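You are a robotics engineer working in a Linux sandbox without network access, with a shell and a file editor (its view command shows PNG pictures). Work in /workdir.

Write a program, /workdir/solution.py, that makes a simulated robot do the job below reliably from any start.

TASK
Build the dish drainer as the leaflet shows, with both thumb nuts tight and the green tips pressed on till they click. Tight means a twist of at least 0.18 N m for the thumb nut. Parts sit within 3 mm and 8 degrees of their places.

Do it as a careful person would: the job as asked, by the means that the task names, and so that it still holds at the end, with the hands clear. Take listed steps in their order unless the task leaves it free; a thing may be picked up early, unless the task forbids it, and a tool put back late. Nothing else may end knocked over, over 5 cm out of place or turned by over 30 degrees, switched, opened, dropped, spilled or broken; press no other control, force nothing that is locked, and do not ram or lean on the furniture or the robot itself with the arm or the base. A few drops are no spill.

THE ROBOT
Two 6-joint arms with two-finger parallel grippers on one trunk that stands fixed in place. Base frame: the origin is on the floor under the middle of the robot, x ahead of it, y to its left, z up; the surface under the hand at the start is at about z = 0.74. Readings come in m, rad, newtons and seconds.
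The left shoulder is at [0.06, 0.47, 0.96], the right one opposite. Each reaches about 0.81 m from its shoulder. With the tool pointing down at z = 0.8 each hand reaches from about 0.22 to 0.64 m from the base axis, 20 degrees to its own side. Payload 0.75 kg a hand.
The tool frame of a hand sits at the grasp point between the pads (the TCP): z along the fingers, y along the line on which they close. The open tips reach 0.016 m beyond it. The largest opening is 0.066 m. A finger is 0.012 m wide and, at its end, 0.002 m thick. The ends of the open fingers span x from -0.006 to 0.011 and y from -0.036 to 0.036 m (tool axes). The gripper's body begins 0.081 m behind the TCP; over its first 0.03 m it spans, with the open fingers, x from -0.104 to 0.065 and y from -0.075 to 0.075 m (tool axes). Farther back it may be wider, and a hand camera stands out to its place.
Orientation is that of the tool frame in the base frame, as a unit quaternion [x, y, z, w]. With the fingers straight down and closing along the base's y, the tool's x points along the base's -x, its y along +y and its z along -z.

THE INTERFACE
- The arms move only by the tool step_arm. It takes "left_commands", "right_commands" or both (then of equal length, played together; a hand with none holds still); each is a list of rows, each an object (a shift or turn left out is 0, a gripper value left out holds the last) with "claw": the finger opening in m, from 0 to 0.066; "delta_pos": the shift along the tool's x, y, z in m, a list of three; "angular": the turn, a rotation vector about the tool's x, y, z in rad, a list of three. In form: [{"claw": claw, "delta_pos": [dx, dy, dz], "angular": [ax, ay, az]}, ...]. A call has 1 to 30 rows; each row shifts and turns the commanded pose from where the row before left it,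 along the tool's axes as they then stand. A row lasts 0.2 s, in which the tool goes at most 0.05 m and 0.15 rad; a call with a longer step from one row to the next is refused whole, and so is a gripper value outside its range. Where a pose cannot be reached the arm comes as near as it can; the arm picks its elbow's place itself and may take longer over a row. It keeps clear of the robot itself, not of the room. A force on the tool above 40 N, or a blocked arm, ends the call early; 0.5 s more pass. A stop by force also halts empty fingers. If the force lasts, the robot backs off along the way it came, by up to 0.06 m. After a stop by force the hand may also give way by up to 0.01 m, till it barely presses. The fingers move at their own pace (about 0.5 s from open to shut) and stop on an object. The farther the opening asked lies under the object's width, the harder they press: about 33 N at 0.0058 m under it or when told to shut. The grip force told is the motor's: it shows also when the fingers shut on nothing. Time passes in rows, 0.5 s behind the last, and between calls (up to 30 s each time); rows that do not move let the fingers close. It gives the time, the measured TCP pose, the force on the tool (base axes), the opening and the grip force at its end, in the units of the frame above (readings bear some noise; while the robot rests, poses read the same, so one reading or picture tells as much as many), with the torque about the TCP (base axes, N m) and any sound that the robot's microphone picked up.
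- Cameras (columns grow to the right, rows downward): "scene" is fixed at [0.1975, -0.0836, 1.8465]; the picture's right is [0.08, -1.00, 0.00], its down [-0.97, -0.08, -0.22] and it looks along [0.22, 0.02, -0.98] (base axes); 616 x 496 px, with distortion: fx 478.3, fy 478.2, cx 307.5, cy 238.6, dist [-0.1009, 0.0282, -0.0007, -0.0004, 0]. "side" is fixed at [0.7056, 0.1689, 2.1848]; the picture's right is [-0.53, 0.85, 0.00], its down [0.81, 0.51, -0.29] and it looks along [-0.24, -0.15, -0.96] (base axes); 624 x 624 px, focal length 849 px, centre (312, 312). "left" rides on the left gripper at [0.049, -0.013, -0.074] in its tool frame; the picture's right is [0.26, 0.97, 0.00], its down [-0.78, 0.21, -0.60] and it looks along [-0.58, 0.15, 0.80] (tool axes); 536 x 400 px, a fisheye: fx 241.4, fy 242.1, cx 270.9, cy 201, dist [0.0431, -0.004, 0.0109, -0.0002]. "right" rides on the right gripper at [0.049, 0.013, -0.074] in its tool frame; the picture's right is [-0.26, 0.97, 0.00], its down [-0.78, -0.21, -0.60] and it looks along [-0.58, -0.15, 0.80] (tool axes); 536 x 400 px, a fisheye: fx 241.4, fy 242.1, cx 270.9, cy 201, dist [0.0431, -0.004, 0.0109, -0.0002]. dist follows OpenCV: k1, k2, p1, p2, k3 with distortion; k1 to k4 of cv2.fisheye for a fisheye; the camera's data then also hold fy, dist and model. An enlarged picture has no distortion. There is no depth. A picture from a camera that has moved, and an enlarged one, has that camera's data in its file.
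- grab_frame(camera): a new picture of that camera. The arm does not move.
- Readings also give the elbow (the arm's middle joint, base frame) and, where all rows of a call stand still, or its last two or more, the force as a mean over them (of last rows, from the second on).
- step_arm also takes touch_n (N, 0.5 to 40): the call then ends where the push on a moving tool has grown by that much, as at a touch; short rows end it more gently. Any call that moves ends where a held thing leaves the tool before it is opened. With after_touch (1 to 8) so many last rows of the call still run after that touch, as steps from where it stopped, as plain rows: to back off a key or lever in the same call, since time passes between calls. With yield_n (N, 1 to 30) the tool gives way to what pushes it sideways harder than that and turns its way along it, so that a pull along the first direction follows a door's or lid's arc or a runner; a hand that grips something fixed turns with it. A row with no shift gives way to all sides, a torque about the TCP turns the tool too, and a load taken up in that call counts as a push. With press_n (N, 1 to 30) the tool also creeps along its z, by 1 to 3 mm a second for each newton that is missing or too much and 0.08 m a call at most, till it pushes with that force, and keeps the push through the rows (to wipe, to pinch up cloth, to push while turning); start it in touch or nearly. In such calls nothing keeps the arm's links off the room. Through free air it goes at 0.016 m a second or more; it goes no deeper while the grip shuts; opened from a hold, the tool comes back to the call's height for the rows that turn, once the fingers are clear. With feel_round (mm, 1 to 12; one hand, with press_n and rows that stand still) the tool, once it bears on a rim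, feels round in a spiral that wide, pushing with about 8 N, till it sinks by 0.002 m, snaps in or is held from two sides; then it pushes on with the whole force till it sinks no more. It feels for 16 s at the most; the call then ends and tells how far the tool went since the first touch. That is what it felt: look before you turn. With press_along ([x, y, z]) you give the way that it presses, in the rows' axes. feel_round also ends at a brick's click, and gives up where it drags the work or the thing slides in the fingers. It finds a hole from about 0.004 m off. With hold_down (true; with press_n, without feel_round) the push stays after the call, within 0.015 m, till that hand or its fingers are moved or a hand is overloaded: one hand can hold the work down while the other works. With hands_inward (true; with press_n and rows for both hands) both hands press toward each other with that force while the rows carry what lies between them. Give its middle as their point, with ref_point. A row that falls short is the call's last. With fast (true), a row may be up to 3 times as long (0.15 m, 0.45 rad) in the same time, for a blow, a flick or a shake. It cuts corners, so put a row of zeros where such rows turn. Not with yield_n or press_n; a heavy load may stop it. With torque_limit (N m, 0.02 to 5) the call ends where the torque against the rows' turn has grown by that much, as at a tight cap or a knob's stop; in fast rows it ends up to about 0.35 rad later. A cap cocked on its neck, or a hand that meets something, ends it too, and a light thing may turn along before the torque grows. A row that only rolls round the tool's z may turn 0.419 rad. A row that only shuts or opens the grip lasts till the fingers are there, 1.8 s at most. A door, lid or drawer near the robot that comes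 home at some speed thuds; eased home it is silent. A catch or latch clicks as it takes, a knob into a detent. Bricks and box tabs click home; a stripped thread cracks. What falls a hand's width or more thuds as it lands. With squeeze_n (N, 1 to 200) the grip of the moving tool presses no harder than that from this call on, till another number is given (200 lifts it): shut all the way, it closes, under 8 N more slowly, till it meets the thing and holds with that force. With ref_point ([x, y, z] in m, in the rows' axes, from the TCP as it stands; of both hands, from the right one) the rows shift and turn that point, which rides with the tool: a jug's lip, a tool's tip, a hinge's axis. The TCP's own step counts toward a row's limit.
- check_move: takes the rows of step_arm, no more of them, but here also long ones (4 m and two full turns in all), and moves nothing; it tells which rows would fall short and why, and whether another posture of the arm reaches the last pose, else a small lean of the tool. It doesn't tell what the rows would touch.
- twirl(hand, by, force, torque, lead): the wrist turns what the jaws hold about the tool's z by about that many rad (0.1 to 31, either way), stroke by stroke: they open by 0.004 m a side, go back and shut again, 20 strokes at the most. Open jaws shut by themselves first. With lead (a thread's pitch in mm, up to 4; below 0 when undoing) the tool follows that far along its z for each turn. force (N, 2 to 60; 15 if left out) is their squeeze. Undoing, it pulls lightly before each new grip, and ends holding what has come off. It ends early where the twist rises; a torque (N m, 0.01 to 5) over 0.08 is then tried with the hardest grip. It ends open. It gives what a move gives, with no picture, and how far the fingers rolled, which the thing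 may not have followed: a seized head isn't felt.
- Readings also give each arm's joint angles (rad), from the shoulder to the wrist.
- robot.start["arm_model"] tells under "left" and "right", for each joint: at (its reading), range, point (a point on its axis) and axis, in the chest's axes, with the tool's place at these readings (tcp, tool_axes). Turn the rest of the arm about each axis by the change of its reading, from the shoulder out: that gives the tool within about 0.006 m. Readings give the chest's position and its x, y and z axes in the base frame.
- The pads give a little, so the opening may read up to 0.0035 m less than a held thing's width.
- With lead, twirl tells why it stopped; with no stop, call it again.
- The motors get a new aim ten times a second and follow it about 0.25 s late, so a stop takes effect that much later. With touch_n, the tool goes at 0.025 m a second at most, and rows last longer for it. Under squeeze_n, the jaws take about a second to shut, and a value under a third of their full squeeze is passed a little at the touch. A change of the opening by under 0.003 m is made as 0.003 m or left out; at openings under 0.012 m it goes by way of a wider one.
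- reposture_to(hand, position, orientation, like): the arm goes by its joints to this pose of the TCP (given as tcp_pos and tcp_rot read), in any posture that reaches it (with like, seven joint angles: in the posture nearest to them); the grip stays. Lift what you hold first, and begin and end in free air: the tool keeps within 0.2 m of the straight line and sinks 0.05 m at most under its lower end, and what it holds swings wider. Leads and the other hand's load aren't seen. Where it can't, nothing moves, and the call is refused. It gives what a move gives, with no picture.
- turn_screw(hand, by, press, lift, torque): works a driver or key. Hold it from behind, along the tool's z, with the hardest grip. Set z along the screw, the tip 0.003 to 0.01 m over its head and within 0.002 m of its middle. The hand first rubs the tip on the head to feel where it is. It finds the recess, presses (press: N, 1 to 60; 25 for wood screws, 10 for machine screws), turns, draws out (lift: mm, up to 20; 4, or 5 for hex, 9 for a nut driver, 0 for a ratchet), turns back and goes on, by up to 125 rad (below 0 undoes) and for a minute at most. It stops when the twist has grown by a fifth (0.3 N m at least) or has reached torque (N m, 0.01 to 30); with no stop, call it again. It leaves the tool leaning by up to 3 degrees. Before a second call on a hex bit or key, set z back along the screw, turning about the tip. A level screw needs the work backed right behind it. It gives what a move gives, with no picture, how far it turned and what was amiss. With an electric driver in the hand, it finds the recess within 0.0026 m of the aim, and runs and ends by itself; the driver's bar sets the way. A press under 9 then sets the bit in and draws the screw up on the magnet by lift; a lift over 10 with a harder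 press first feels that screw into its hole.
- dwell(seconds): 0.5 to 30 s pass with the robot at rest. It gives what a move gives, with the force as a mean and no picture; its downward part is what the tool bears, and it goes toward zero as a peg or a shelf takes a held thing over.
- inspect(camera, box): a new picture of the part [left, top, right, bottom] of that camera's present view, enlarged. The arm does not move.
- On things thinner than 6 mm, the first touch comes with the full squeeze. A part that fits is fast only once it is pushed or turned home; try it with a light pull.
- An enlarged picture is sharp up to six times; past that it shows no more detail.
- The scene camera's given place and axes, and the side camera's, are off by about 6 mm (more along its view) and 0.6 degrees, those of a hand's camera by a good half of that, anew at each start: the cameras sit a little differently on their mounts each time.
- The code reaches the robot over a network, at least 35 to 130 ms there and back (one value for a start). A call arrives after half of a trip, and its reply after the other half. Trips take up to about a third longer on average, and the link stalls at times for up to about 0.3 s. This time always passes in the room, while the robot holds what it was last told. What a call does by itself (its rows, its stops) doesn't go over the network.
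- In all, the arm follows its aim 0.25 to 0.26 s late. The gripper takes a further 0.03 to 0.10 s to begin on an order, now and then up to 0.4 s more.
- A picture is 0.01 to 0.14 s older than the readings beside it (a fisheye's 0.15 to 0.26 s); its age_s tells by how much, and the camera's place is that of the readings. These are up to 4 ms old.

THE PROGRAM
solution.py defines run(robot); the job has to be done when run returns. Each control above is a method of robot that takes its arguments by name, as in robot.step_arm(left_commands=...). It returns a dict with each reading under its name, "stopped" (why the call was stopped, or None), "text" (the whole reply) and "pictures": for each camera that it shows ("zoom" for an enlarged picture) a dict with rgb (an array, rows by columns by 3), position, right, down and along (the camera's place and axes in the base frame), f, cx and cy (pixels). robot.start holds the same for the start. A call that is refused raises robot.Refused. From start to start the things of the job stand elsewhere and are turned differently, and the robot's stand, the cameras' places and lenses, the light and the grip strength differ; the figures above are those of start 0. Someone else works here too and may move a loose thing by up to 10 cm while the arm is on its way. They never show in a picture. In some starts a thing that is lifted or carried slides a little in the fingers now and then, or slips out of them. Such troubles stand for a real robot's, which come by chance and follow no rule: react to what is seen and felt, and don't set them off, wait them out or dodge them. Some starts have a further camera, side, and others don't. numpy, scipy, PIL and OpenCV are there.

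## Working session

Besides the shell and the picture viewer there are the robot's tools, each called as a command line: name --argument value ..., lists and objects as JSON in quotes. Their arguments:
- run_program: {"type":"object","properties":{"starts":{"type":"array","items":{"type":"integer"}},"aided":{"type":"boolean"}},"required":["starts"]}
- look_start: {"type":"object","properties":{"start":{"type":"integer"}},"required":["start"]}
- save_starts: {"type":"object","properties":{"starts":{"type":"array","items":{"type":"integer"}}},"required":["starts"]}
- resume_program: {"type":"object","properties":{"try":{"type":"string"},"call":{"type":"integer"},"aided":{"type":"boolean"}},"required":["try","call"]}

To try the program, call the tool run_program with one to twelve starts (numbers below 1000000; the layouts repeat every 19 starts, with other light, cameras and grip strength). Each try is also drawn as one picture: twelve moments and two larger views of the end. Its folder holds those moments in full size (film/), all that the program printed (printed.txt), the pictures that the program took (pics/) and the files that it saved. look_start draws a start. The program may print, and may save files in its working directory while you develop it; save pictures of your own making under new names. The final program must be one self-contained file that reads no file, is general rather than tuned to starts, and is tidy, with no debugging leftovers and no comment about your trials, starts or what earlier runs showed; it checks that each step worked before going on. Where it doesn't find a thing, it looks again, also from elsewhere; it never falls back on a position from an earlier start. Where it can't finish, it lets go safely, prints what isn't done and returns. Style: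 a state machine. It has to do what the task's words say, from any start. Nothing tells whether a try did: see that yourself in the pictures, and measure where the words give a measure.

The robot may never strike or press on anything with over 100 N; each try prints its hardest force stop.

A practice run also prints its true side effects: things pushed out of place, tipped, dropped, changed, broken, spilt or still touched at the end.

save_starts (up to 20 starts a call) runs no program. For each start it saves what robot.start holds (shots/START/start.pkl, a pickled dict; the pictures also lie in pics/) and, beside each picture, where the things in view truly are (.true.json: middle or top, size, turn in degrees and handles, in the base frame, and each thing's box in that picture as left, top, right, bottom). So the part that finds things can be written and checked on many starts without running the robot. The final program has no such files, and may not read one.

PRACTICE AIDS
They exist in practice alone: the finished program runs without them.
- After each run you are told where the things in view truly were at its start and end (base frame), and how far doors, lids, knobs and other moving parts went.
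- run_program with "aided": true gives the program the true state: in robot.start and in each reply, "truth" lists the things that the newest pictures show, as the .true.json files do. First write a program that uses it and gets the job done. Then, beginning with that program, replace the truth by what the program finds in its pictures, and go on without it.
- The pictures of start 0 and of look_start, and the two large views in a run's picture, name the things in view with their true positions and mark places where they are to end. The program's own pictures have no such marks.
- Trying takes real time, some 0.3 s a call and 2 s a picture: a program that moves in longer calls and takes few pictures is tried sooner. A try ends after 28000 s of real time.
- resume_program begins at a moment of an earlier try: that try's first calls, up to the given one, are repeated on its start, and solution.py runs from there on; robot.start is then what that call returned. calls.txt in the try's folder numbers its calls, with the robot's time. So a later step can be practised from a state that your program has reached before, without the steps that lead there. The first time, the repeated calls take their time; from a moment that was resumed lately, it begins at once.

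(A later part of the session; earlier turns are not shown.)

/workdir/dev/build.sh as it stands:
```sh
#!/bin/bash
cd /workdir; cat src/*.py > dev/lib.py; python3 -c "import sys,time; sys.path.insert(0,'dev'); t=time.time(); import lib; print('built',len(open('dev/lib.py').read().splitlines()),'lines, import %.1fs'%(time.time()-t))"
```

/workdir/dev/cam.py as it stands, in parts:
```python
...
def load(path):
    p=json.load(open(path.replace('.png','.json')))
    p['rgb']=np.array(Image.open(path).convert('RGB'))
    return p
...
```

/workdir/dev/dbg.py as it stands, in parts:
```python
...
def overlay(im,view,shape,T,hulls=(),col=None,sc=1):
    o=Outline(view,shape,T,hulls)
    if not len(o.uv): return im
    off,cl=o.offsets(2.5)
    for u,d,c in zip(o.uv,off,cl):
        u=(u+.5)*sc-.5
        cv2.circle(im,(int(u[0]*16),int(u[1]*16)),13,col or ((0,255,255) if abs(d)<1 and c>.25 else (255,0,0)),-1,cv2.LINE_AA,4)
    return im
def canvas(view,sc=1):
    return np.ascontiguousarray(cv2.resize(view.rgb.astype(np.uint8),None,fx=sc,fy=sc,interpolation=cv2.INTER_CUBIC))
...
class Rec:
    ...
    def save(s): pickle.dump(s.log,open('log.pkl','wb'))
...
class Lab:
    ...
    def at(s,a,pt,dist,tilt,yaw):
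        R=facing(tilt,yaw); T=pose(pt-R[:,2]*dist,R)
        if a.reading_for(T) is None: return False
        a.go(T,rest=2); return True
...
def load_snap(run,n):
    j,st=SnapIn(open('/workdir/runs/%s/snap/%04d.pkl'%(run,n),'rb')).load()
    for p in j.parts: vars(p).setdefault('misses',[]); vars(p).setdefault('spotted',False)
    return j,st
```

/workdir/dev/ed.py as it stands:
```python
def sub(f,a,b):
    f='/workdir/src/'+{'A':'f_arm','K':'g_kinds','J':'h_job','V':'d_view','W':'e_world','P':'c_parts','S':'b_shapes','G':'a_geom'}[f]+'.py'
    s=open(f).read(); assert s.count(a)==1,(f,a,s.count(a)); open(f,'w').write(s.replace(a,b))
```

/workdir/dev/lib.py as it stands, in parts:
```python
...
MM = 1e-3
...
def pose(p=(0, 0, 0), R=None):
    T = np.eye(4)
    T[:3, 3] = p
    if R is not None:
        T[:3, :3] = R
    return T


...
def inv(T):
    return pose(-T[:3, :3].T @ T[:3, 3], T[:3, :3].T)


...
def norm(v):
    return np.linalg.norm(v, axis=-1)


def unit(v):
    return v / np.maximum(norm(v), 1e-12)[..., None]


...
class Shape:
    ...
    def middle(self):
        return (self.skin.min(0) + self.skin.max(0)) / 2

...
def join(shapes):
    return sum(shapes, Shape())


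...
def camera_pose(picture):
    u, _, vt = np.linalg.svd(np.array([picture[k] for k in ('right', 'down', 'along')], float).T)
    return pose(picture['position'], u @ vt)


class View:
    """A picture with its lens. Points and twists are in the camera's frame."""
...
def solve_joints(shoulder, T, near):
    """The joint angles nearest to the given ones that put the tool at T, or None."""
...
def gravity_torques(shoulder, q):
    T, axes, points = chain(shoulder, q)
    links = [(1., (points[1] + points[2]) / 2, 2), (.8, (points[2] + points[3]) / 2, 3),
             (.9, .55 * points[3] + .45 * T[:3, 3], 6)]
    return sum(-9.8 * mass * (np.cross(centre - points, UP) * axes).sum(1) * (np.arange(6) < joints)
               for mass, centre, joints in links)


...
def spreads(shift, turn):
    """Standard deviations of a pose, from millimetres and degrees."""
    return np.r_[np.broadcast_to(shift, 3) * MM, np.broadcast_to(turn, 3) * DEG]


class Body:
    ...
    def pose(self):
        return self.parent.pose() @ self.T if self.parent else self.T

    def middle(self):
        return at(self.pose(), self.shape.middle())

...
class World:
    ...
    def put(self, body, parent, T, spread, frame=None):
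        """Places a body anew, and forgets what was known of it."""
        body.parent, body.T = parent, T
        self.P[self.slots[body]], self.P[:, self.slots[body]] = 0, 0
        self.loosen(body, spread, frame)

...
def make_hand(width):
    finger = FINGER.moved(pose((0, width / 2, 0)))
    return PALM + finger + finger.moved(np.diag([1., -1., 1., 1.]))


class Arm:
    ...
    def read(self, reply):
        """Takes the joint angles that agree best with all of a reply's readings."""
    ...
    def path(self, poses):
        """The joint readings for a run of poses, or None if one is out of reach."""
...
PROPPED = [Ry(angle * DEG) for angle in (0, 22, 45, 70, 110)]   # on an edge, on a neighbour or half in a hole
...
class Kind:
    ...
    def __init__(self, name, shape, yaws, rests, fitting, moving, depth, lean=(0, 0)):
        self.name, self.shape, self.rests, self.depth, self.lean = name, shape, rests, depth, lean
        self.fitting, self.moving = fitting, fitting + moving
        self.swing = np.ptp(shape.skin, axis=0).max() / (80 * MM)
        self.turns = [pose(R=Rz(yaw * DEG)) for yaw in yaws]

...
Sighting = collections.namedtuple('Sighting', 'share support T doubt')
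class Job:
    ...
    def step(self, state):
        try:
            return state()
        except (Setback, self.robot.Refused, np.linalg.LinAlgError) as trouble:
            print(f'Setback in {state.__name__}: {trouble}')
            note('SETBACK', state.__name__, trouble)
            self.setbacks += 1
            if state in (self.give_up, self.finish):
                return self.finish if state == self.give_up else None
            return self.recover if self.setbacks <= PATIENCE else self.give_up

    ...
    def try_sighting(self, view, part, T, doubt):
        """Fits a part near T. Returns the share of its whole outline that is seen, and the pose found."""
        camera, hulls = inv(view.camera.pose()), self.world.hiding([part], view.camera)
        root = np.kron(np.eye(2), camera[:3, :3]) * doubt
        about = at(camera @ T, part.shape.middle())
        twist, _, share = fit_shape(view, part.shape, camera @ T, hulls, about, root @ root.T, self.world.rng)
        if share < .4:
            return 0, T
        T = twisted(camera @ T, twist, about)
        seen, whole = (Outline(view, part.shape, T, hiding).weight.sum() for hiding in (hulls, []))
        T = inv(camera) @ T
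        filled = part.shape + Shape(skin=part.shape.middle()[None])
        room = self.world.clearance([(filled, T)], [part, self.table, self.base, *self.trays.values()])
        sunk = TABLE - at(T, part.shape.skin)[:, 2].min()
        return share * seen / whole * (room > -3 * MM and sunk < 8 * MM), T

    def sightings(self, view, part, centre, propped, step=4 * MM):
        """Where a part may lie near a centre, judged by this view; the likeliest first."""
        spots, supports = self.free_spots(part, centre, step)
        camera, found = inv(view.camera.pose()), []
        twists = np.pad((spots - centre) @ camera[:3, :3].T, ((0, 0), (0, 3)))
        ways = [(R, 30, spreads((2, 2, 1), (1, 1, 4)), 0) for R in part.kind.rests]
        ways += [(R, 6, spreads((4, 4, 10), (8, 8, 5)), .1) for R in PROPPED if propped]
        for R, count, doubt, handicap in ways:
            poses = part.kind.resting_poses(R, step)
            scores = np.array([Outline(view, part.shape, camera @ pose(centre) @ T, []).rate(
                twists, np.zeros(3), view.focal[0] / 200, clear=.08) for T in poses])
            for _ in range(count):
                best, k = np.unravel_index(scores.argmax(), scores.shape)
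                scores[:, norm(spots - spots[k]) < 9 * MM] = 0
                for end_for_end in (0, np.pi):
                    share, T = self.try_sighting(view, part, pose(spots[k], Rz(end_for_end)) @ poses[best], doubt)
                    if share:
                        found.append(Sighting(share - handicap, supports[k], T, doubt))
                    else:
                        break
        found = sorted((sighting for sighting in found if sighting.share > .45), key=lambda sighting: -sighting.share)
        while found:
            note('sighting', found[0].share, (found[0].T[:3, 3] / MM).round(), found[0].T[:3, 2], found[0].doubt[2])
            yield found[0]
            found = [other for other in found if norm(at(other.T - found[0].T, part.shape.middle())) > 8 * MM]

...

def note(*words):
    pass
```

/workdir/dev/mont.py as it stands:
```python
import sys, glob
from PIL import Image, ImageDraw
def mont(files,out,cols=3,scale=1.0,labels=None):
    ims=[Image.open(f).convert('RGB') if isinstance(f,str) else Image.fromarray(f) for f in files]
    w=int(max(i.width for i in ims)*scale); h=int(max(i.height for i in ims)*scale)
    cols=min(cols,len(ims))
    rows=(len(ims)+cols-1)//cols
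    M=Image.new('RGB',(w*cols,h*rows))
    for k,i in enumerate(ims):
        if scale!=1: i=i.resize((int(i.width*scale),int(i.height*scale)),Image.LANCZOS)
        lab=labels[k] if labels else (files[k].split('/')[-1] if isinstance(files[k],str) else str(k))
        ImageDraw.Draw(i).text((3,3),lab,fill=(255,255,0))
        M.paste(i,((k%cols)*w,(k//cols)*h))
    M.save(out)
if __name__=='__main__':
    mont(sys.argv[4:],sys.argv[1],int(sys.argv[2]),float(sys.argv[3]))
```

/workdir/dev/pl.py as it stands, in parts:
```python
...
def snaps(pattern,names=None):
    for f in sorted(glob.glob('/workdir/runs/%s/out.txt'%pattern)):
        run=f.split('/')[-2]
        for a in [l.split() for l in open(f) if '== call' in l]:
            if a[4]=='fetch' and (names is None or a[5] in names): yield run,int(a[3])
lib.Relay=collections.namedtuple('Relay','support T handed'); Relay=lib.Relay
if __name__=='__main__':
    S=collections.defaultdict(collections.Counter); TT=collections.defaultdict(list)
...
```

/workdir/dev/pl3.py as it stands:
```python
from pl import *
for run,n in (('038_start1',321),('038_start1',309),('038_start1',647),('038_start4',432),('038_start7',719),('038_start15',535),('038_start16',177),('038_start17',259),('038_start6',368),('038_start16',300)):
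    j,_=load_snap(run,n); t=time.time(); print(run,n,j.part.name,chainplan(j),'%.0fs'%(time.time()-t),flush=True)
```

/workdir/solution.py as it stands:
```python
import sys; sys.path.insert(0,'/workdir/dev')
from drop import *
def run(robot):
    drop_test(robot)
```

```bash
cd /workdir/dev; cat > se2.py <<'E'
from dbg import *
import json,re
def case(run,t0,views=2):
    L=open('/workdir/runs/%s/out.txt'%run).read().splitlines()
    calls=[l.split() for l in L if '== call' in l]; i=next(k for k,c in enumerate(calls) if int(c[0])>=t0 and c[4]=='search')
    n,n1=int(calls[i][3]),int(calls[i+1][3]); j,_=load_snap(run,n); j0,_=load_snap(run,0); p=j.part; last=p.middle(); out=[]
    for f in sorted(glob.glob('/workdir/runs/%s/pics/*zoom.json'%run),key=lambda f:int(os.path.basename(f).split('_')[0])):
        k=int(os.path.basename(f).split('_')[0]); d=json.load(open(f))
        if not n<k<=n1+1 or d['f']>620: continue
        d['rgb']=np.array(Image.open(f[:-4]+'png').convert('RGB')); C=camera_pose(d)
        side=p.side if abs(last[1])<.1 else 'left' if last[1]>0 else 'right'; a=j.arms[side]
        q=solve_joints(a.shoulder,C@inv(j0.arms[side].camera.T),np.array([0,0,1.5,0,1.2,0]))
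        for o in j.arms.values(): o.q=j0.arms[o.side].q*0+np.array([0,-.3,1.5,0,1.2,0])
        a.q=q; a.torques=gravity_torques(a.shoulder,q); a.shape=make_hand(.066)
        j.world.put(p,*p.origin,spreads(1,1))
        v=View(d,a.camera); t=time.time()
        S=list(itertools.islice(j.sightings(v,p,np.r_[last[:2],.76],True),3))
        print(run,k,p.name,'%.0fs'%(time.time()-t),*['| %.2f %s %s %s'%(s.share,(at(s.T,p.shape.middle())*1e3).round(),s.T[:3,2],'P' if s.doubt[2]>.005 else 'R') for s in S],flush=True)
        im=canvas(v)
        if S: overlay(im,v,p.shape,inv(a.camera.pose())@S[0].T)
        out.append(im)
        if len(out)>=views: break
    return out
if __name__=='__main__':
    ims=[]
    for a in sys.argv[2:]:
        s,t=a.split(':'); ims+=case('038_start'+s,int(t))
    mont(ims,sys.argv[1],4,.75)
E
(timeout 500 python3 se2.py ../pics/m1.png 1:819 6:858 12:1561 > /tmp/a.txt 2>&1 &  timeout 500 python3 se2.py ../pics/m2.png 7:1000 13:805 16:202 > /tmp/b.txt 2>&1; wait); cat /tmp/a.txt /tmp/b.txt
```

```text
Traceback (most recent call last):
  File "/workdir/dev/se2.py", line 27, in <module>
    s,t=a.split(':'); ims+=case('038_start'+s,int(t))
                           ~~~~^^^^^^^^^^^^^^^^^^^^^^
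  File "/workdir/dev/se2.py", line 17, in case
    S=list(itertools.islice(j.sightings(v,p,np.r_[last[:2],.76],True),3))
  File "/workdir/dev/lib.py", line 1288, in sightings
    scores = np.array([Outline(view, part.shape, camera @ pose(centre) @ T, []).rate(
                       ~~~~~~~~~~~~~~~~~~~~~~~~~~~~~~~~~~~~~~~~~~~~~~~~~~~~~~~~~~~~~^
  File "/workdir/dev/lib.py", line 386, in rate
    pick = np.searchsorted(total, (np.arange(70) + .5) / 70 * total[-1])
                                                              ~~~~~^^^^
IndexError: index -1 is out of bounds for axis 0 with size 0
Traceback (most recent call last):
  File "/workdir/dev/se2.py", line 27, in <module>
    s,t=a.split(':'); ims+=case('038_start'+s,int(t))
                           ~~~~^^^^^^^^^^^^^^^^^^^^^^
  File "/workdir/dev/se2.py", line 17, in case
    S=list(itertools.islice(j.sightings(v,p,np.r_[last[:2],.76],True),3))
  File "/workdir/dev/lib.py", line 1288, in sightings
    scores = np.array([Outline(view, part.shape, camera @ pose(centre) @ T, []).rate(
                       ~~~~~~~~~~~~~~~~~~~~~~~~~~~~~~~~~~~~~~~~~~~~~~~~~~~~~~~~~~~~~^
  File "/workdir/dev/lib.py", line 386, in rate
    pick = np.searchsorted(total, (np.arange(70) + .5) / 70 * total[-1])
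                                                              ~~~~~^^^^
IndexError: index -1 is out of bounds for axis 0 with size 0
```

```bash
cd /workdir; python3 - <<'E'
import sys; sys.path.insert(0,'/workdir/dev')
from ed import sub
sub('V','''        total = np.cumsum(self.weight)
''','''        if not len(self.weight):
            return np.zeros(len(twists))
        total = np.cumsum(self.weight)
''')
E
dev/build.sh; awk '$1>=819 && $1<=880' runs/038_start1/out.txt | cut -c1-100 | head -24; for f in $(ls runs/038_start1/pics | grep zoom.json | sort -n | awk -F_ '$1>440 && $1<480'); do echo $f $(cat runs/038_start1/pics/$f | cut -c1-42,130-200); done
```

```text
built 1810 lines, import 0.5s
819 DROP 9 hoop left travel [378. 165.] from 787
822 SETBACK lean_in dropped
822 == call 434 recover hoop
828 == call 438 search hoop
833   see 152 l base OK sh 0.87 d [-0.4  0.4 -0.2] [ 0.  -0.  -0.1]
833   see 153 l tray OK sh 0.90 d [-0.1 -0.   0.3] [ 0. -0.  0.]
833   see 154 l hoop NO sh 0.37 d [ -2.5 -17.2  -3.7] [-13.3   3.6   1.1] k1 [0.28 0.37]
836   see 155 l tray OK sh 0.65 d [ 0.1 -0.1 -0.1] [0. 0. 0.] k0 [0.65 0.65]
836   see 156 l hoop NO sh 0.03 d [-0.1  0.1  0.1] [ 0.1  0.1 -0.1] k0 [0.03 0.07]
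839   see 157 l base OK sh 0.86 d [-0.5  0.5 -0.2] [-0.  -0.  -0.1]
839   see 158 l tray OK sh 0.94 d [-0.1  0.   0.1] [ 0. -0.  0.]
850   see 159 l base OK sh 0.77 d [ 0.1  0.2 -0.1] [-0. -0.  0.] k0 [0.77 0.77]
850   see 160 l tray OK sh 0.68 d [ 0.2  0.2 -0. ] [-0.  0.  0.] k0 [0.68 0.67]
861   see 161 l tray NO sh 0.49 d [-0.5  0.1 -0. ] [-0.  -0.1 -0. ] k0 [0.49 0.49 0.49 0.49]
873   see 162 l base OK sh 0.81 d [-3.2  0.9 -0.6] [-0.1 -0.5 -0.1]
446_zoom.json {"position": [0.2188, 0.2396, 1.012], "rig79, -0.8279], "f": 679.0, "cx": 245.3, "cy": 173.5, "age_s": 0.226}
449_zoom.json {"position": [0.2192, 0.2394, 1.011], "rig44, -0.8292], "f": 781.1, "cx": 256.3, "cy": 220.2, "age_s": 0.241}
451_zoom.json {"position": [0.3226, 0.2861, 0.9441], "ri938, -0.8064], "f": 430.6, "cx": 255.1, "cy": 452.9, "age_s": 0.226}
457_zoom.json {"position": [0.3218, 0.2837, 0.951], "rig876, -0.8039], "f": 350.3, "cx": 242.5, "cy": 404.4, "age_s": 0.234}
460_zoom.json {"position": [0.2923, 0.0301, 0.951], "rig0798, -0.7746], "f": 513.6, "cx": 279.9, "cy": 510.1, "age_s": 0.224}
462_zoom.json {"position": [0.2979, 0.0441, 0.9405], "ri0.0661, -0.7934], "f": 508.1, "cx": 247.6, "cy": 512.5, "age_s": 0.215}
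466_zoom.json {"position": [0.2948, 0.0179, 0.9259], "ri0795, -0.7733], "f": 480.4, "cx": 257.2, "cy": 490.3, "age_s": 0.235}
468_zoom.json {"position": [0.2947, 0.0167, 0.9191], "ri.0815, -0.7734], "f": 352.0, "cx": 243.8, "cy": 405.6, "age_s": 0.233}
474_zoom.json {"position": [0.2951, 0.0162, 0.9447], "ri0796, -0.7724], "f": 429.0, "cx": 244.1, "cy": 456.3, "age_s": 0.216}
476_zoom.json {"position": [0.3249, 0.3174, 0.9461], "ri347, -0.795], "f": 429.4, "cx": 246.6, "cy": 468.8, "age_s": 0.239}
```

```bash
cd /workdir; sed -n 436,462p runs/038_start1/calls.txt | cut -c1-140; ls runs/038_start1/pics | grep json | sort -n | awk -F_ '$1>380 && $1<460' | tr '\n' ' '
```

```text
436 824.5 s step_arm
437 826.9 s step_arm
438 827.8 s step_arm
439 830.0 s step_arm
440 830.7 s reposture_to
441 833.1 s step_arm
442 833.1 s grab_frame
443 833.4 s inspect
444 836.2 s step_arm
445 836.2 s grab_frame
446 836.5 s inspect
447 839.3 s step_arm
448 839.3 s grab_frame
449 839.5 s inspect
450 849.9 s step_arm
451 849.9 s grab_frame
452 850.4 s inspect
453 860.7 s step_arm
454 860.7 s grab_frame
455 861.4 s inspect
456 873.1 s step_arm
457 873.2 s grab_frame
458 873.4 s inspect
459 884.4 s step_arm
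460 884.4 s grab_frame
461 884.8 s inspect
462 895.8 s step_arm
385_right.json 386_zoom.json 391_right.json 392_zoom.json 397_right.json 398_zoom.json 406_zoom.json 411_zoom.json 413_left.json 414_zoom.json 416_zoom.json 421_zoom.json 423_zoom.json 428_left.json 429_zoom.json 431_zoom.json 445_left.json 446_zoom.json 448_left.json 449_zoom.json 451_zoom.json 457_zoom.json 459_left.json 
```

```bash
cd /workdir; grep -c 'grab_frame\|inspect' runs/038_start1/calls.txt; ls runs/038_start1/pics | grep json | sort -n | awk -F_ '$1>0' | wc -l;  ls runs/038_start1/pics | grep json | sort -n | tr '\n' ' ' | sed 's/.json//g' | cut -c1-2600; head -12 runs/038_start1/calls.txt
```

```text
215
215
000_left 000_right 000_scene 000_side 005_left 007_left 010_left 012_left 015_left 019_right 021_right 024_right 026_right 029_right 031_right 046_right 049_zoom 055_zoom 058_right 069_zoom 076_zoom 084_zoom 089_left 090_zoom 092_zoom 097_zoom 102_zoom 104_zoom 109_zoom 114_zoom 117_zoom 122_zoom 126_zoom 128_zoom 133_zoom 138_zoom 140_zoom 145_zoom 147_zoom 149_zoom 154_left 155_zoom 159_zoom 165_zoom 177_right 178_zoom 180_right 181_zoom 183_right 184_zoom 187_right 188_zoom 189_zoom 190_zoom 192_zoom 198_zoom 201_right 206_zoom 208_right 212_zoom 214_right 218_zoom 220_right 225_zoom 228_zoom 231_zoom 240_zoom 245_zoom 248_left 256_zoom 262_zoom 273_right 274_zoom 276_right 277_zoom 279_right 280_zoom 281_zoom 284_zoom 289_zoom 291_right 292_zoom 294_zoom 299_zoom 301_zoom 306_right 307_zoom 310_zoom 316_zoom 318_zoom 320_zoom 329_zoom 339_right 340_zoom 343_left 344_zoom 348_right 349_zoom 351_right 352_zoom 353_zoom 356_zoom 365_right 366_zoom 372_right 373_zoom 378_right 379_zoom 385_right 386_zoom 391_right 392_zoom 397_right 398_zoom 406_zoom 411_zoom 413_left 414_zoom 416_zoom 421_zoom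 423_zoom 428_left 429_zoom 431_zoom 445_left 446_zoom 448_left 449_zoom 451_zoom 457_zoom 459_left 460_zoom 462_zoom 466_zoom 468_zoom 473_left 474_zoom 476_zoom 482_zoom 493_left 494_zoom 496_left 497_zoom 499_left 500_zoom 502_left 503_zoom 506_left 507_zoom 509_left 510_zoom 512_left 513_zoom 515_left 516_zoom 519_left 520_zoom 522_left 523_zoom 525_right 526_zoom 528_right 529_zoom 531_right 532_zoom 535_right 536_zoom 543_right 551_right 559_right 568_right 576_right 587_right 588_zoom 590_right 599_right 611_right 612_zoom 614_right 622_right 635_right 636_zoom 638_zoom 643_zoom 645_right 646_zoom 648_zoom 652_zoom 654_zoom 659_right 660_zoom 662_zoom 673_zoom 677_right 684_zoom 689_right 690_zoom 692_right 693_zoom 695_right 696_zoom 698_right 699_zoom 702_right 703_zoom 704_zoom 705_zoom 706_zoom 711_right 712_zoom 718_right 719_zoom 722_zoom 732_right 733_zoom 739_right 740_zoom 745_right 746_zoom 
1 1.7 s reposture_to
2 2.5 s reposture_to
3 5.3 s step_arm
4 5.3 s grab_frame
5 9.3 s step_arm
6 9.3 s grab_frame
7 14.4 s step_arm
8 14.5 s grab_frame
9 17.6 s step_arm
10 17.6 s grab_frame
11 21.1 s step_arm
12 21.2 s grab_frame
```

```bash
cd /workdir/dev; python3 - <<'E'
s=open('se2.py').read()
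a=s.index("    for f in sorted(glob"); b=s.index("        d['rgb']")
s=s[:a]+'''    files=[f for f in sorted(glob.glob('/workdir/runs/%s/pics/*.json'%run),key=lambda f:int(os.path.basename(f).split('_')[0])) if not os.path.basename(f).startswith('000')]
    pc=[(int(l.split()[0]),l.split()[3]) for l in open('/workdir/runs/%s/calls.txt'%run) if 'grab_frame' in l or 'inspect' in l]
    wide=[(k,f) for i,((k,w),f) in enumerate(zip(pc,files)) if n<k<=n1 and w=='inspect' and pc[i-1][1]=='grab_frame'][2:]
    for k,f in wide:
        d=json.load(open(f))
'''+s[b:]
open('se2.py','w').write(s)
E
(timeout 500 python3 se2.py ../pics/m1.png 1:819 6:858 12:1561 > /tmp/a.txt 2>&1 &  timeout 500 python3 se2.py ../pics/m2.png 7:1000 13:805 16:202 > /tmp/b.txt 2>&1; wait); cat /tmp/a.txt /tmp/b.txt; python3 -c "
from PIL import Image
a,b=Image.open('../pics/m1.png'),Image.open('../pics/m2.png'); c=Image.new('RGB',(a.width,a.height+b.height)); c.paste(a,(0,0)); c.paste(b,(0,a.height)); c.save('../pics/m.png')"
```

```text
038_start1 449 hoop 36s | 0.86 [378. 165. 789.] [0. 0. 1.] P
038_start1 452 hoop 38s | 0.87 [379. 165. 789.] [0. 0. 1.] P
Traceback (most recent call last):
  File "/workdir/dev/se2.py", line 29, in <module>
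    s,t=a.split(':'); ims+=case('038_start'+s,int(t))
                           ~~~~^^^^^^^^^^^^^^^^^^^^^^
  File "/workdir/dev/se2.py", line 8, in case
    pc=[(int(l.split()[0]),l.split()[3]) for l in open('/workdir/runs/%s/calls.txt'%run) if 'grab_frame' in l or 'inspect' in l]
                                                  ~~~~^^^^^^^^^^^^^^^^^^^^^^^^^^^^^^^^^^
FileNotFoundError: [Errno 2] No such file or directory: '/workdir/runs/038_start6/calls.txt'
038_start7 571 hoop 35s | 0.86 [337.  36. 813.] [-0. -0.  1.] P
038_start7 574 hoop 37s | 0.83 [338.  35. 813.] [-0.01  0.01  1.  ] P
038_start13 465 hoop 38s | 0.85 [387. 174. 789.] [-0.  0.  1.] P
038_start13 468 hoop 37s | 0.84 [389. 173. 787.] [-0.01  0.01  1.  ] P
038_start16 115 post 43s | 0.67 [ 601. -121.  790.] [-0.76  0.09  0.64] P | 0.56 [ 470. -216.  767.] [-0.01 -1.    0.  ] R | 0.48 [ 429. -144.  771.] [-0.26 -0.97 -0.  ] R
```

View /workdir/pics/m.png

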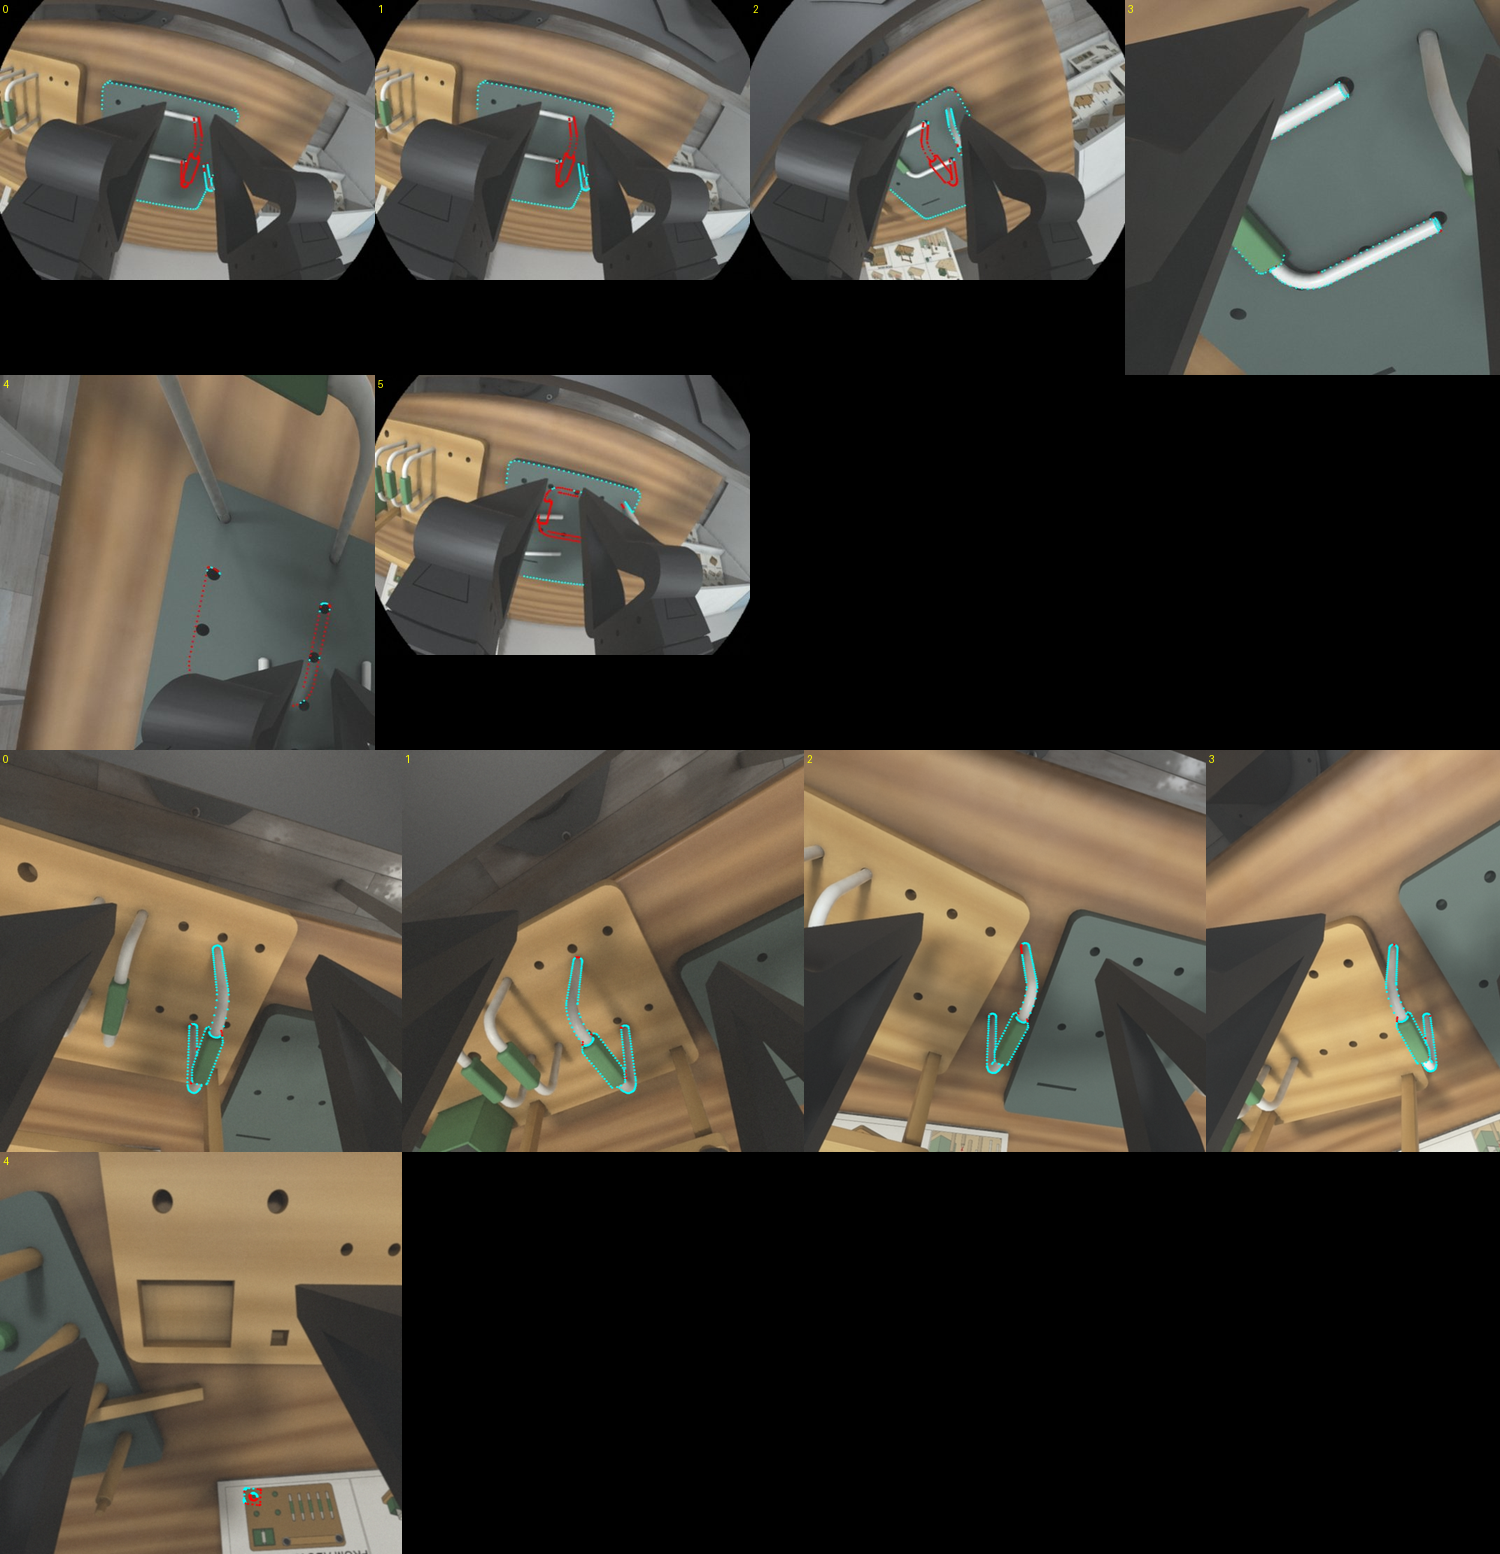

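```bash
cd /workdir; python3 - <<'E'
import sys; sys.path.insert(0,'/workdir/dev')
from ed import sub
sub('J','''        T = inv(camera) @ T
        filled =''','''        spanned = np.ptp(unit(at(T, part.shape.skin)), axis=0).max() * norm(about) / part.kind.length
        T = inv(camera) @ T
        filled =''')
sub('J','''return share * seen / whole * (room > -3 * MM and sunk < 8 * MM), T''','''return share * seen / whole * (spanned > .35 and room > -3 * MM and sunk < 8 * MM), T''')
sub('J','''"""Fits a part near T. Returns the share of its whole outline that is seen, and the pose found."""''','''"""Fits a part near T. Returns the share of its whole outline that is seen, and the pose found.

        A part that would be seen end on, or would lie inside something else, does not count.
        """''')
sub('K','''        self.swing = np.ptp(shape.skin, axis=0).max() / (80 * MM)
''','''        self.length = np.ptp(shape.skin, axis=0).max()
        self.swing = self.length / (80 * MM)
''')
E
dev/build.sh; ls runs/038_start*/calls.txt | tr '\n' ' '; cd dev; grep -h DROP ../runs/038_start{2,7,11,12,13,15,16}/out.txt | head -0; (timeout 500 python3 se2.py ../pics/m1.png 12:1561 12:124 12:1430 12:952 12:1114 > /tmp/a.txt 2>&1 &  timeout 500 python3 se2.py ../pics/m2.png 16:202 7:1312 15:894 2:1094 16:1499 > /tmp/b.txt 2>&1; wait); cat /tmp/a.txt /tmp/b.txt; python3 -c "
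from PIL import Image
a,b=Image.open('../pics/m1.png'),Image.open('../pics/m2.png'); c=Image.new('RGB',(a.width,a.height+b.height)); c.paste(a,(0,0)); c.paste(b,(0,a.height)); c.save('../pics/m.png')"
```

```text
built 1815 lines, import 0.5s
runs/038_start1/calls.txt runs/038_start11/calls.txt runs/038_start12/calls.txt runs/038_start13/calls.txt runs/038_start15/calls.txt runs/038_start16/calls.txt runs/038_start2/calls.txt runs/038_start4/calls.txt runs/038_start7/calls.txt runs/038_start8/calls.txt 038_start12 887 tip 13s | 0.70 [ 423. -252.  784.] [ 0.63 -0.74  0.24] P | 0.66 [ 432. -251.  768.] [ 0.72 -0.7   0.01] R | 0.59 [ 420. -252.  792.] [-0.23 -0.25  0.94] P
038_start12 891 tip 13s | 0.74 [ 430. -252.  772.] [ 0.75 -0.67  0.03] R | 0.56 [ 395. -314.  801.] [-0.18 -0.19  0.96] P | 0.54 [ 425. -255.  779.] [-0.59 -0.2   0.78] P
038_start12 110 post 49s | 0.65 [488. 111. 771.] [ 0.97 -0.23 -0.04] R | 0.52 [572. -26. 814.] [0.04 0.05 1.  ] R | 0.52 [559. -21. 813.] [0.03 0.06 1.  ] R
038_start12 809 peg 34s | 0.67 [408. -58. 822.] [-0.01  0.01  1.  ] R
038_start12 534 divider 40s
038_start12 537 divider 40s | 0.84 [334. -52. 769.] [-0.09 -0.99  0.04] R | 0.64 [336. -36. 767.] [0.07 1.   0.  ] R
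038_start12 604 hoop 40s | 0.74 [376. 113. 769.] [0.14 0.99 0.03] R | 0.58 [374.  99. 769.] [0.14 0.99 0.03] R | 0.52 [378. 121. 769.] [0.14 0.99 0.02] R
038_start16 115 post 44s | 0.56 [ 470. -216.  767.] [-0.01 -1.    0.  ] R | 0.48 [ 429. -144.  771.] [-0.26 -0.97 -0.  ] R
038_start7 718 tip 10s | 1.00 [ 441. -305.  750.] [-0.78 -0.63 -0.01] R
038_start15 534 peg 36s | 0.75 [ 555. -202.  770.] [-0.11  0.99  0.07] P | 0.58 [ 584. -199.  799.] [ 0.88  0.02 -0.48] P | 0.57 [ 559. -199.  815.] [-0.32  0.02  0.95] P
038_start2 618 peg 34s | 0.64 [ 386. -165.  820.] [0.41 0.19 0.89] P | 0.63 [ 349. -181.  747.] [ 1.    0.06 -0.  ] R | 0.61 [ 359. -181.  747.] [1.   0.06 0.  ] R
038_start2 624 peg 36s | 0.69 [ 521. -180.  767.] [ 0.42  0.91 -0.01] R | 0.59 [ 358. -192.  814.] [ 0.62 -0.18  0.76] P | 0.56 [ 473. -168.  747.] [ 1.    0.06 -0.01] R
038_start16 784 tip 13s | 0.78 [ 485. -263.  769.] [-0.12  0.99 -0.01] R | 0.47 [ 472. -264.  784.] [-0.94 -0.13 -0.32] P
```

View /workdir/pics/m.png

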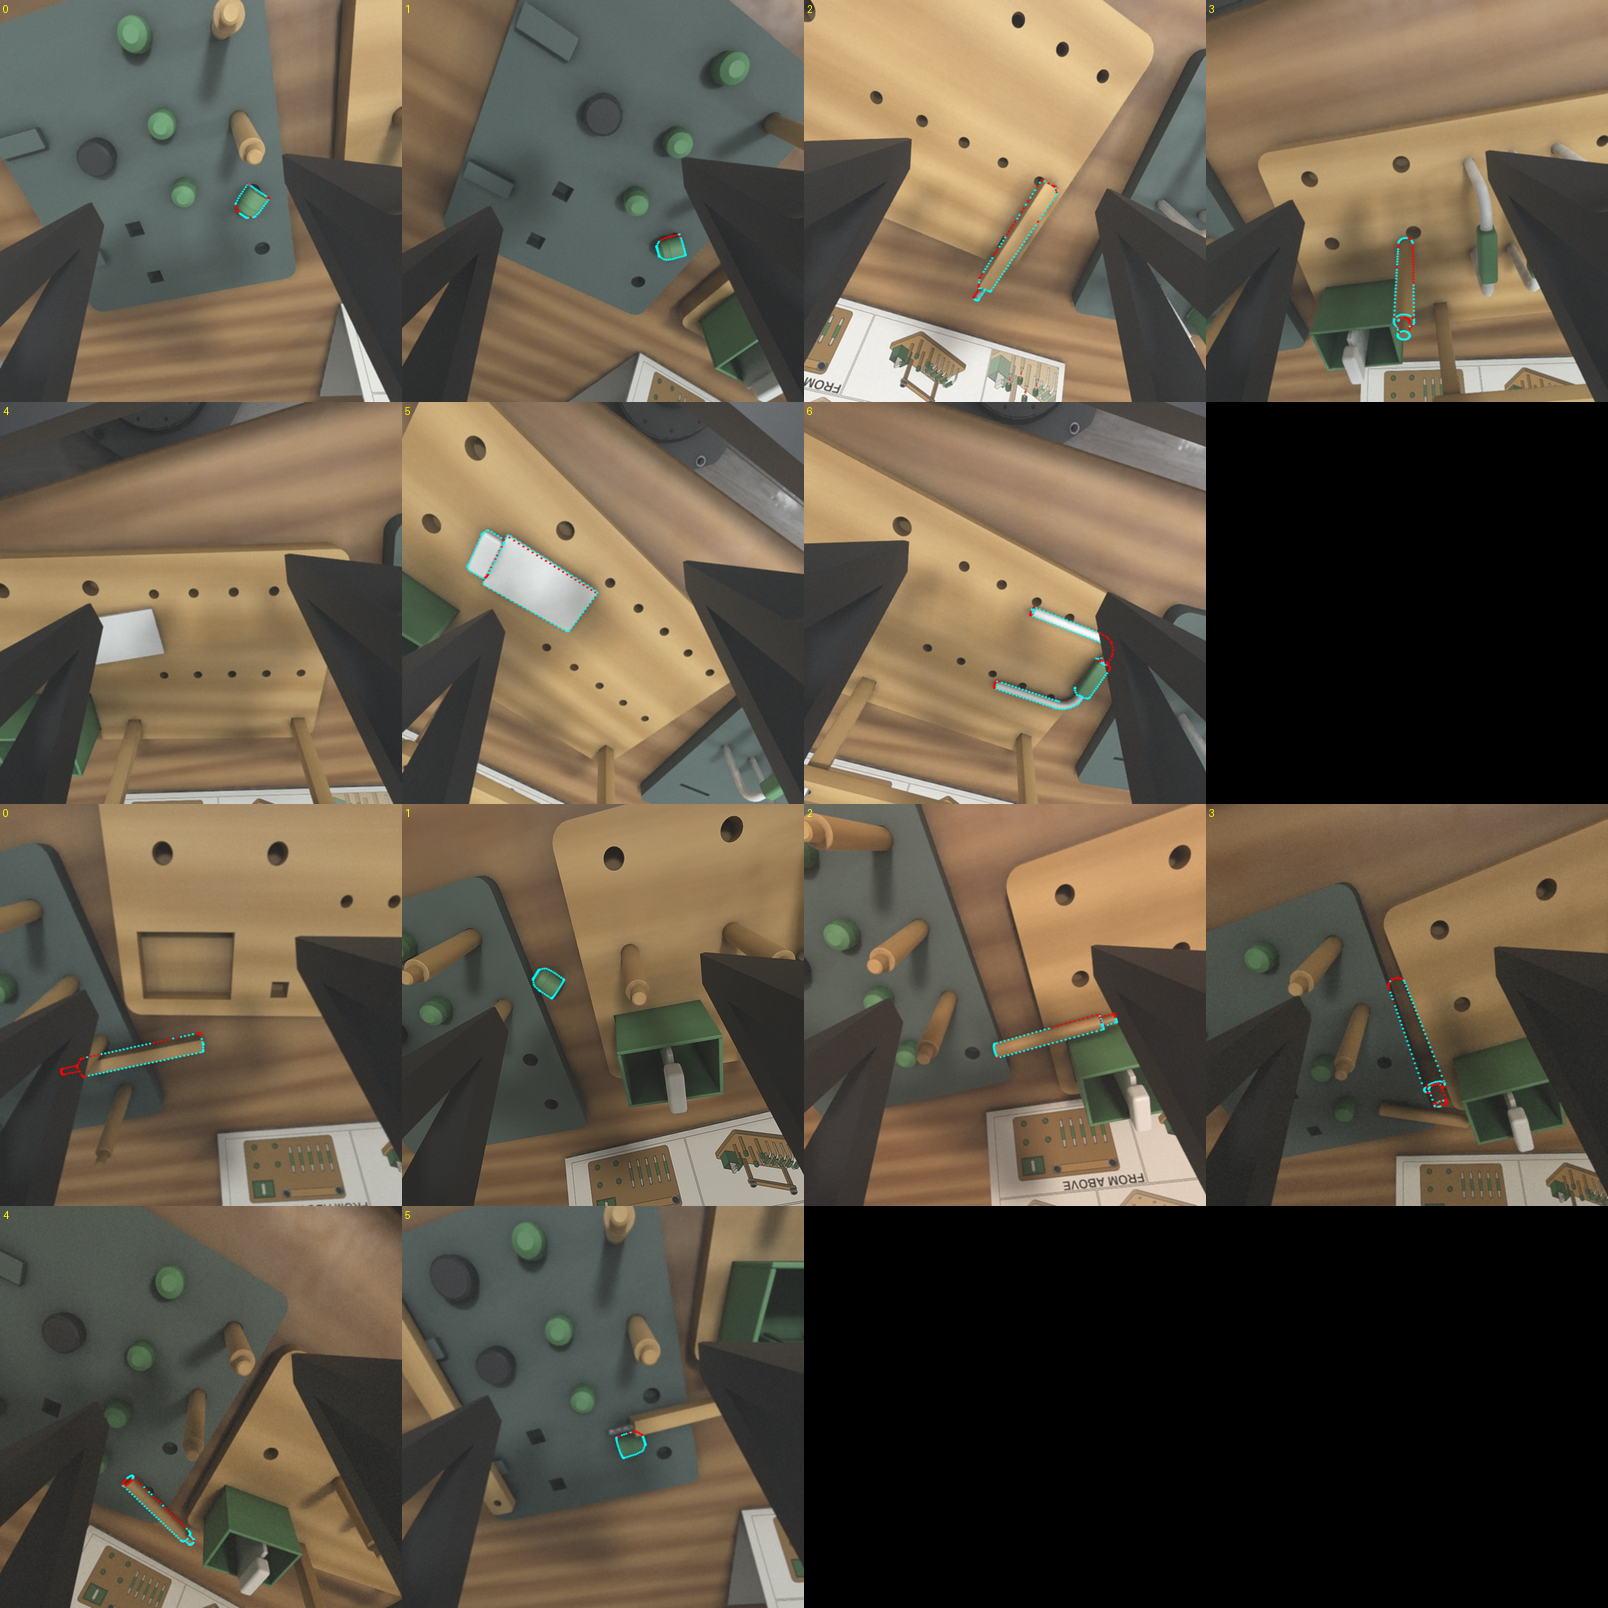

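```bash
cd /workdir; python3 - <<'E'
import sys; sys.path.insert(0,'/workdir/dev')
from ed import sub
sub('J','''        ways = [(R, 30, spreads((2, 2, 1), (1, 1, 4)), 0) for R in part.kind.rests]
        ways += [(R, 6, spreads((4, 4, 10), (8, 8, 5)), .1) for R in PROPPED if propped]
        for R, count, doubt, handicap in ways:
''','''        ways = [(R, 30, spreads((2, 2, 1), (1, 1, 4)), .45, 0) for R in part.kind.rests]
        if propped and part.kind.length > 50 * MM:
            ways += [(R, 6, spreads((4, 4, 10), (8, 8, 5)), .8, .1) for R in PROPPED]
        for R, count, doubt, need, handicap in ways:
''')
sub('J','''                    if share:
                        found.append(Sighting(share - handicap, supports[k], T, doubt))
                    else:
                        break
        found = sorted((sighting for sighting in found if sighting.share > .45), key=lambda sighting: -sighting.share)
''','''                    if share == 0:
                        break
                    if share > need:
                        found.append(Sighting(share - handicap, supports[k], T, doubt))
        found.sort(key=lambda sighting: -sighting.share)
''')
sub('J',"""        except (Setback, self.robot.Refused, np.linalg.LinAlgError) as trouble:""","""        except (Setback, self.robot.Refused, ValueError) as trouble:""")
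E
python3 -c "import numpy as np; print(np.__version__, issubclass(np.linalg.LinAlgError, ValueError))"
cat > dev/clean.py <<'E'
import glob,ast,re,collections
HEAD='''"""Builds the dish drainer with two arms.

The job is a state machine (class Job) that takes the parts in the leaflet's order: posts, rail, thumb nuts,
cup, divider, hoops, pegs and tips. Each part is found by fitting its model to the edges in the hand cameras'
pictures, is measured again between the fingers, is put in, and is seen to sit in its place before the next one
is taken. One Kalman filter holds the poses of all things together with the errors of the arms' readings.
After a setback the hands back off, the part is looked for anew, and the work goes on from there.
"""

'''
src=''.join(open(f).read().rstrip('\n')+'\n\n\n' for f in sorted(glob.glob('/workdir/src/*.py')))
src=src[:src.index('def note(')].rstrip('\n')+'\n'
src=''.join(l for l in src.splitlines(True) if not l.strip().startswith('note('))
src=HEAD+src
tree=ast.parse(src); open('/workdir/solution.py','w').write(src)
words=collections.Counter(re.findall(r'[A-Za-z_]\w*',src))
names=[n.name for n in ast.walk(tree) if isinstance(n,(ast.FunctionDef,ast.ClassDef))]+[n.id for n in ast.walk(tree) if isinstance(n,ast.Name) and isinstance(n.ctx,ast.Store)]+[n.attr for n in ast.walk(tree) if isinstance(n,ast.Attribute) and isinstance(n.ctx,ast.Store)]
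print(len(src.splitlines()),'lines; used once:',sorted({n for n in names if words[n]==1}))
for i,l in enumerate(src.splitlines(),1):
    if len(l)>120: print(i,len(l),l.strip()[:90])
for f in ast.walk(tree):
    if isinstance(f,ast.FunctionDef):
        st={n.id for n in ast.walk(f) if isinstance(n,ast.Name) and isinstance(n.ctx,ast.Store)}|{a.arg for a in f.args.args}
        ld={n.id for n in ast.walk(f) if isinstance(n,ast.Name) and isinstance(n.ctx,ast.Load)}
        u=st-ld-{'_','self'}
        if u: print('unused in',f.name,u)
print('note' in words, [w for w in ('open','sys','os') if w in words])
E
dev/build.sh; python3 dev/clean.py; grep -n "self\.grip\b\|\.grip\b\|\.force\b\|\.lens\b\|\.heard" solution.py | cut -c1-150
```

```text
2.3.5 True
built 1816 lines, import 0.6s
1798 lines; used once: ['__add__']
251 125 return loft([oblong(width, depth, r, z) for z in (-20, 0)], TEAL, 8, convex=False) + block
609 126 return inv(C) @ body.pose(), np.kron(np.eye(2), C[:3, :3].T) @ (self.twists(body, point) -
992 121 grasps(12, [(0, 0, 88)], ACROSS, MILD) + grasps(8, [(0, 45, 60), (0, -45, 60)], ALONG, (45
1036 121 nuts = [Part(NUTS, right, mm(31, y), post, mm(z=137), side) for y, post, side in zip((-100
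1611 121 mouth.push((0, 0, before, 0, 0), (int(step / 2.2), (0, 0, max(before - step, -depth), 0, 0
False ['open']
708:        self.q, self.bias, self.claw, self.heard = None, np.zeros(6), .066, ''
712:        self.lens = View(picture, None)
734:        self.width, self.grip, self.force = float(value['width']), float(value['grip_force']), value['wrist_force']
808:            self.heard += str(reply.get('heard', ''))
921:        uv = self.lens.pixels(at(inv(self.camera.pose()), points))
923:        middle = np.clip((uv.min(0) + uv.max(0)) / 2, half, self.lens.size - half)
1349:        self.grip(arm, part, grasp.width)
1390:        arm.heard, part.spotted, part.misses = '', False, []
1612:            part.snapped = 'snap' in arm.heard
1673:        self.grip(arm, nut, NUTS.fitting[0].width)
```

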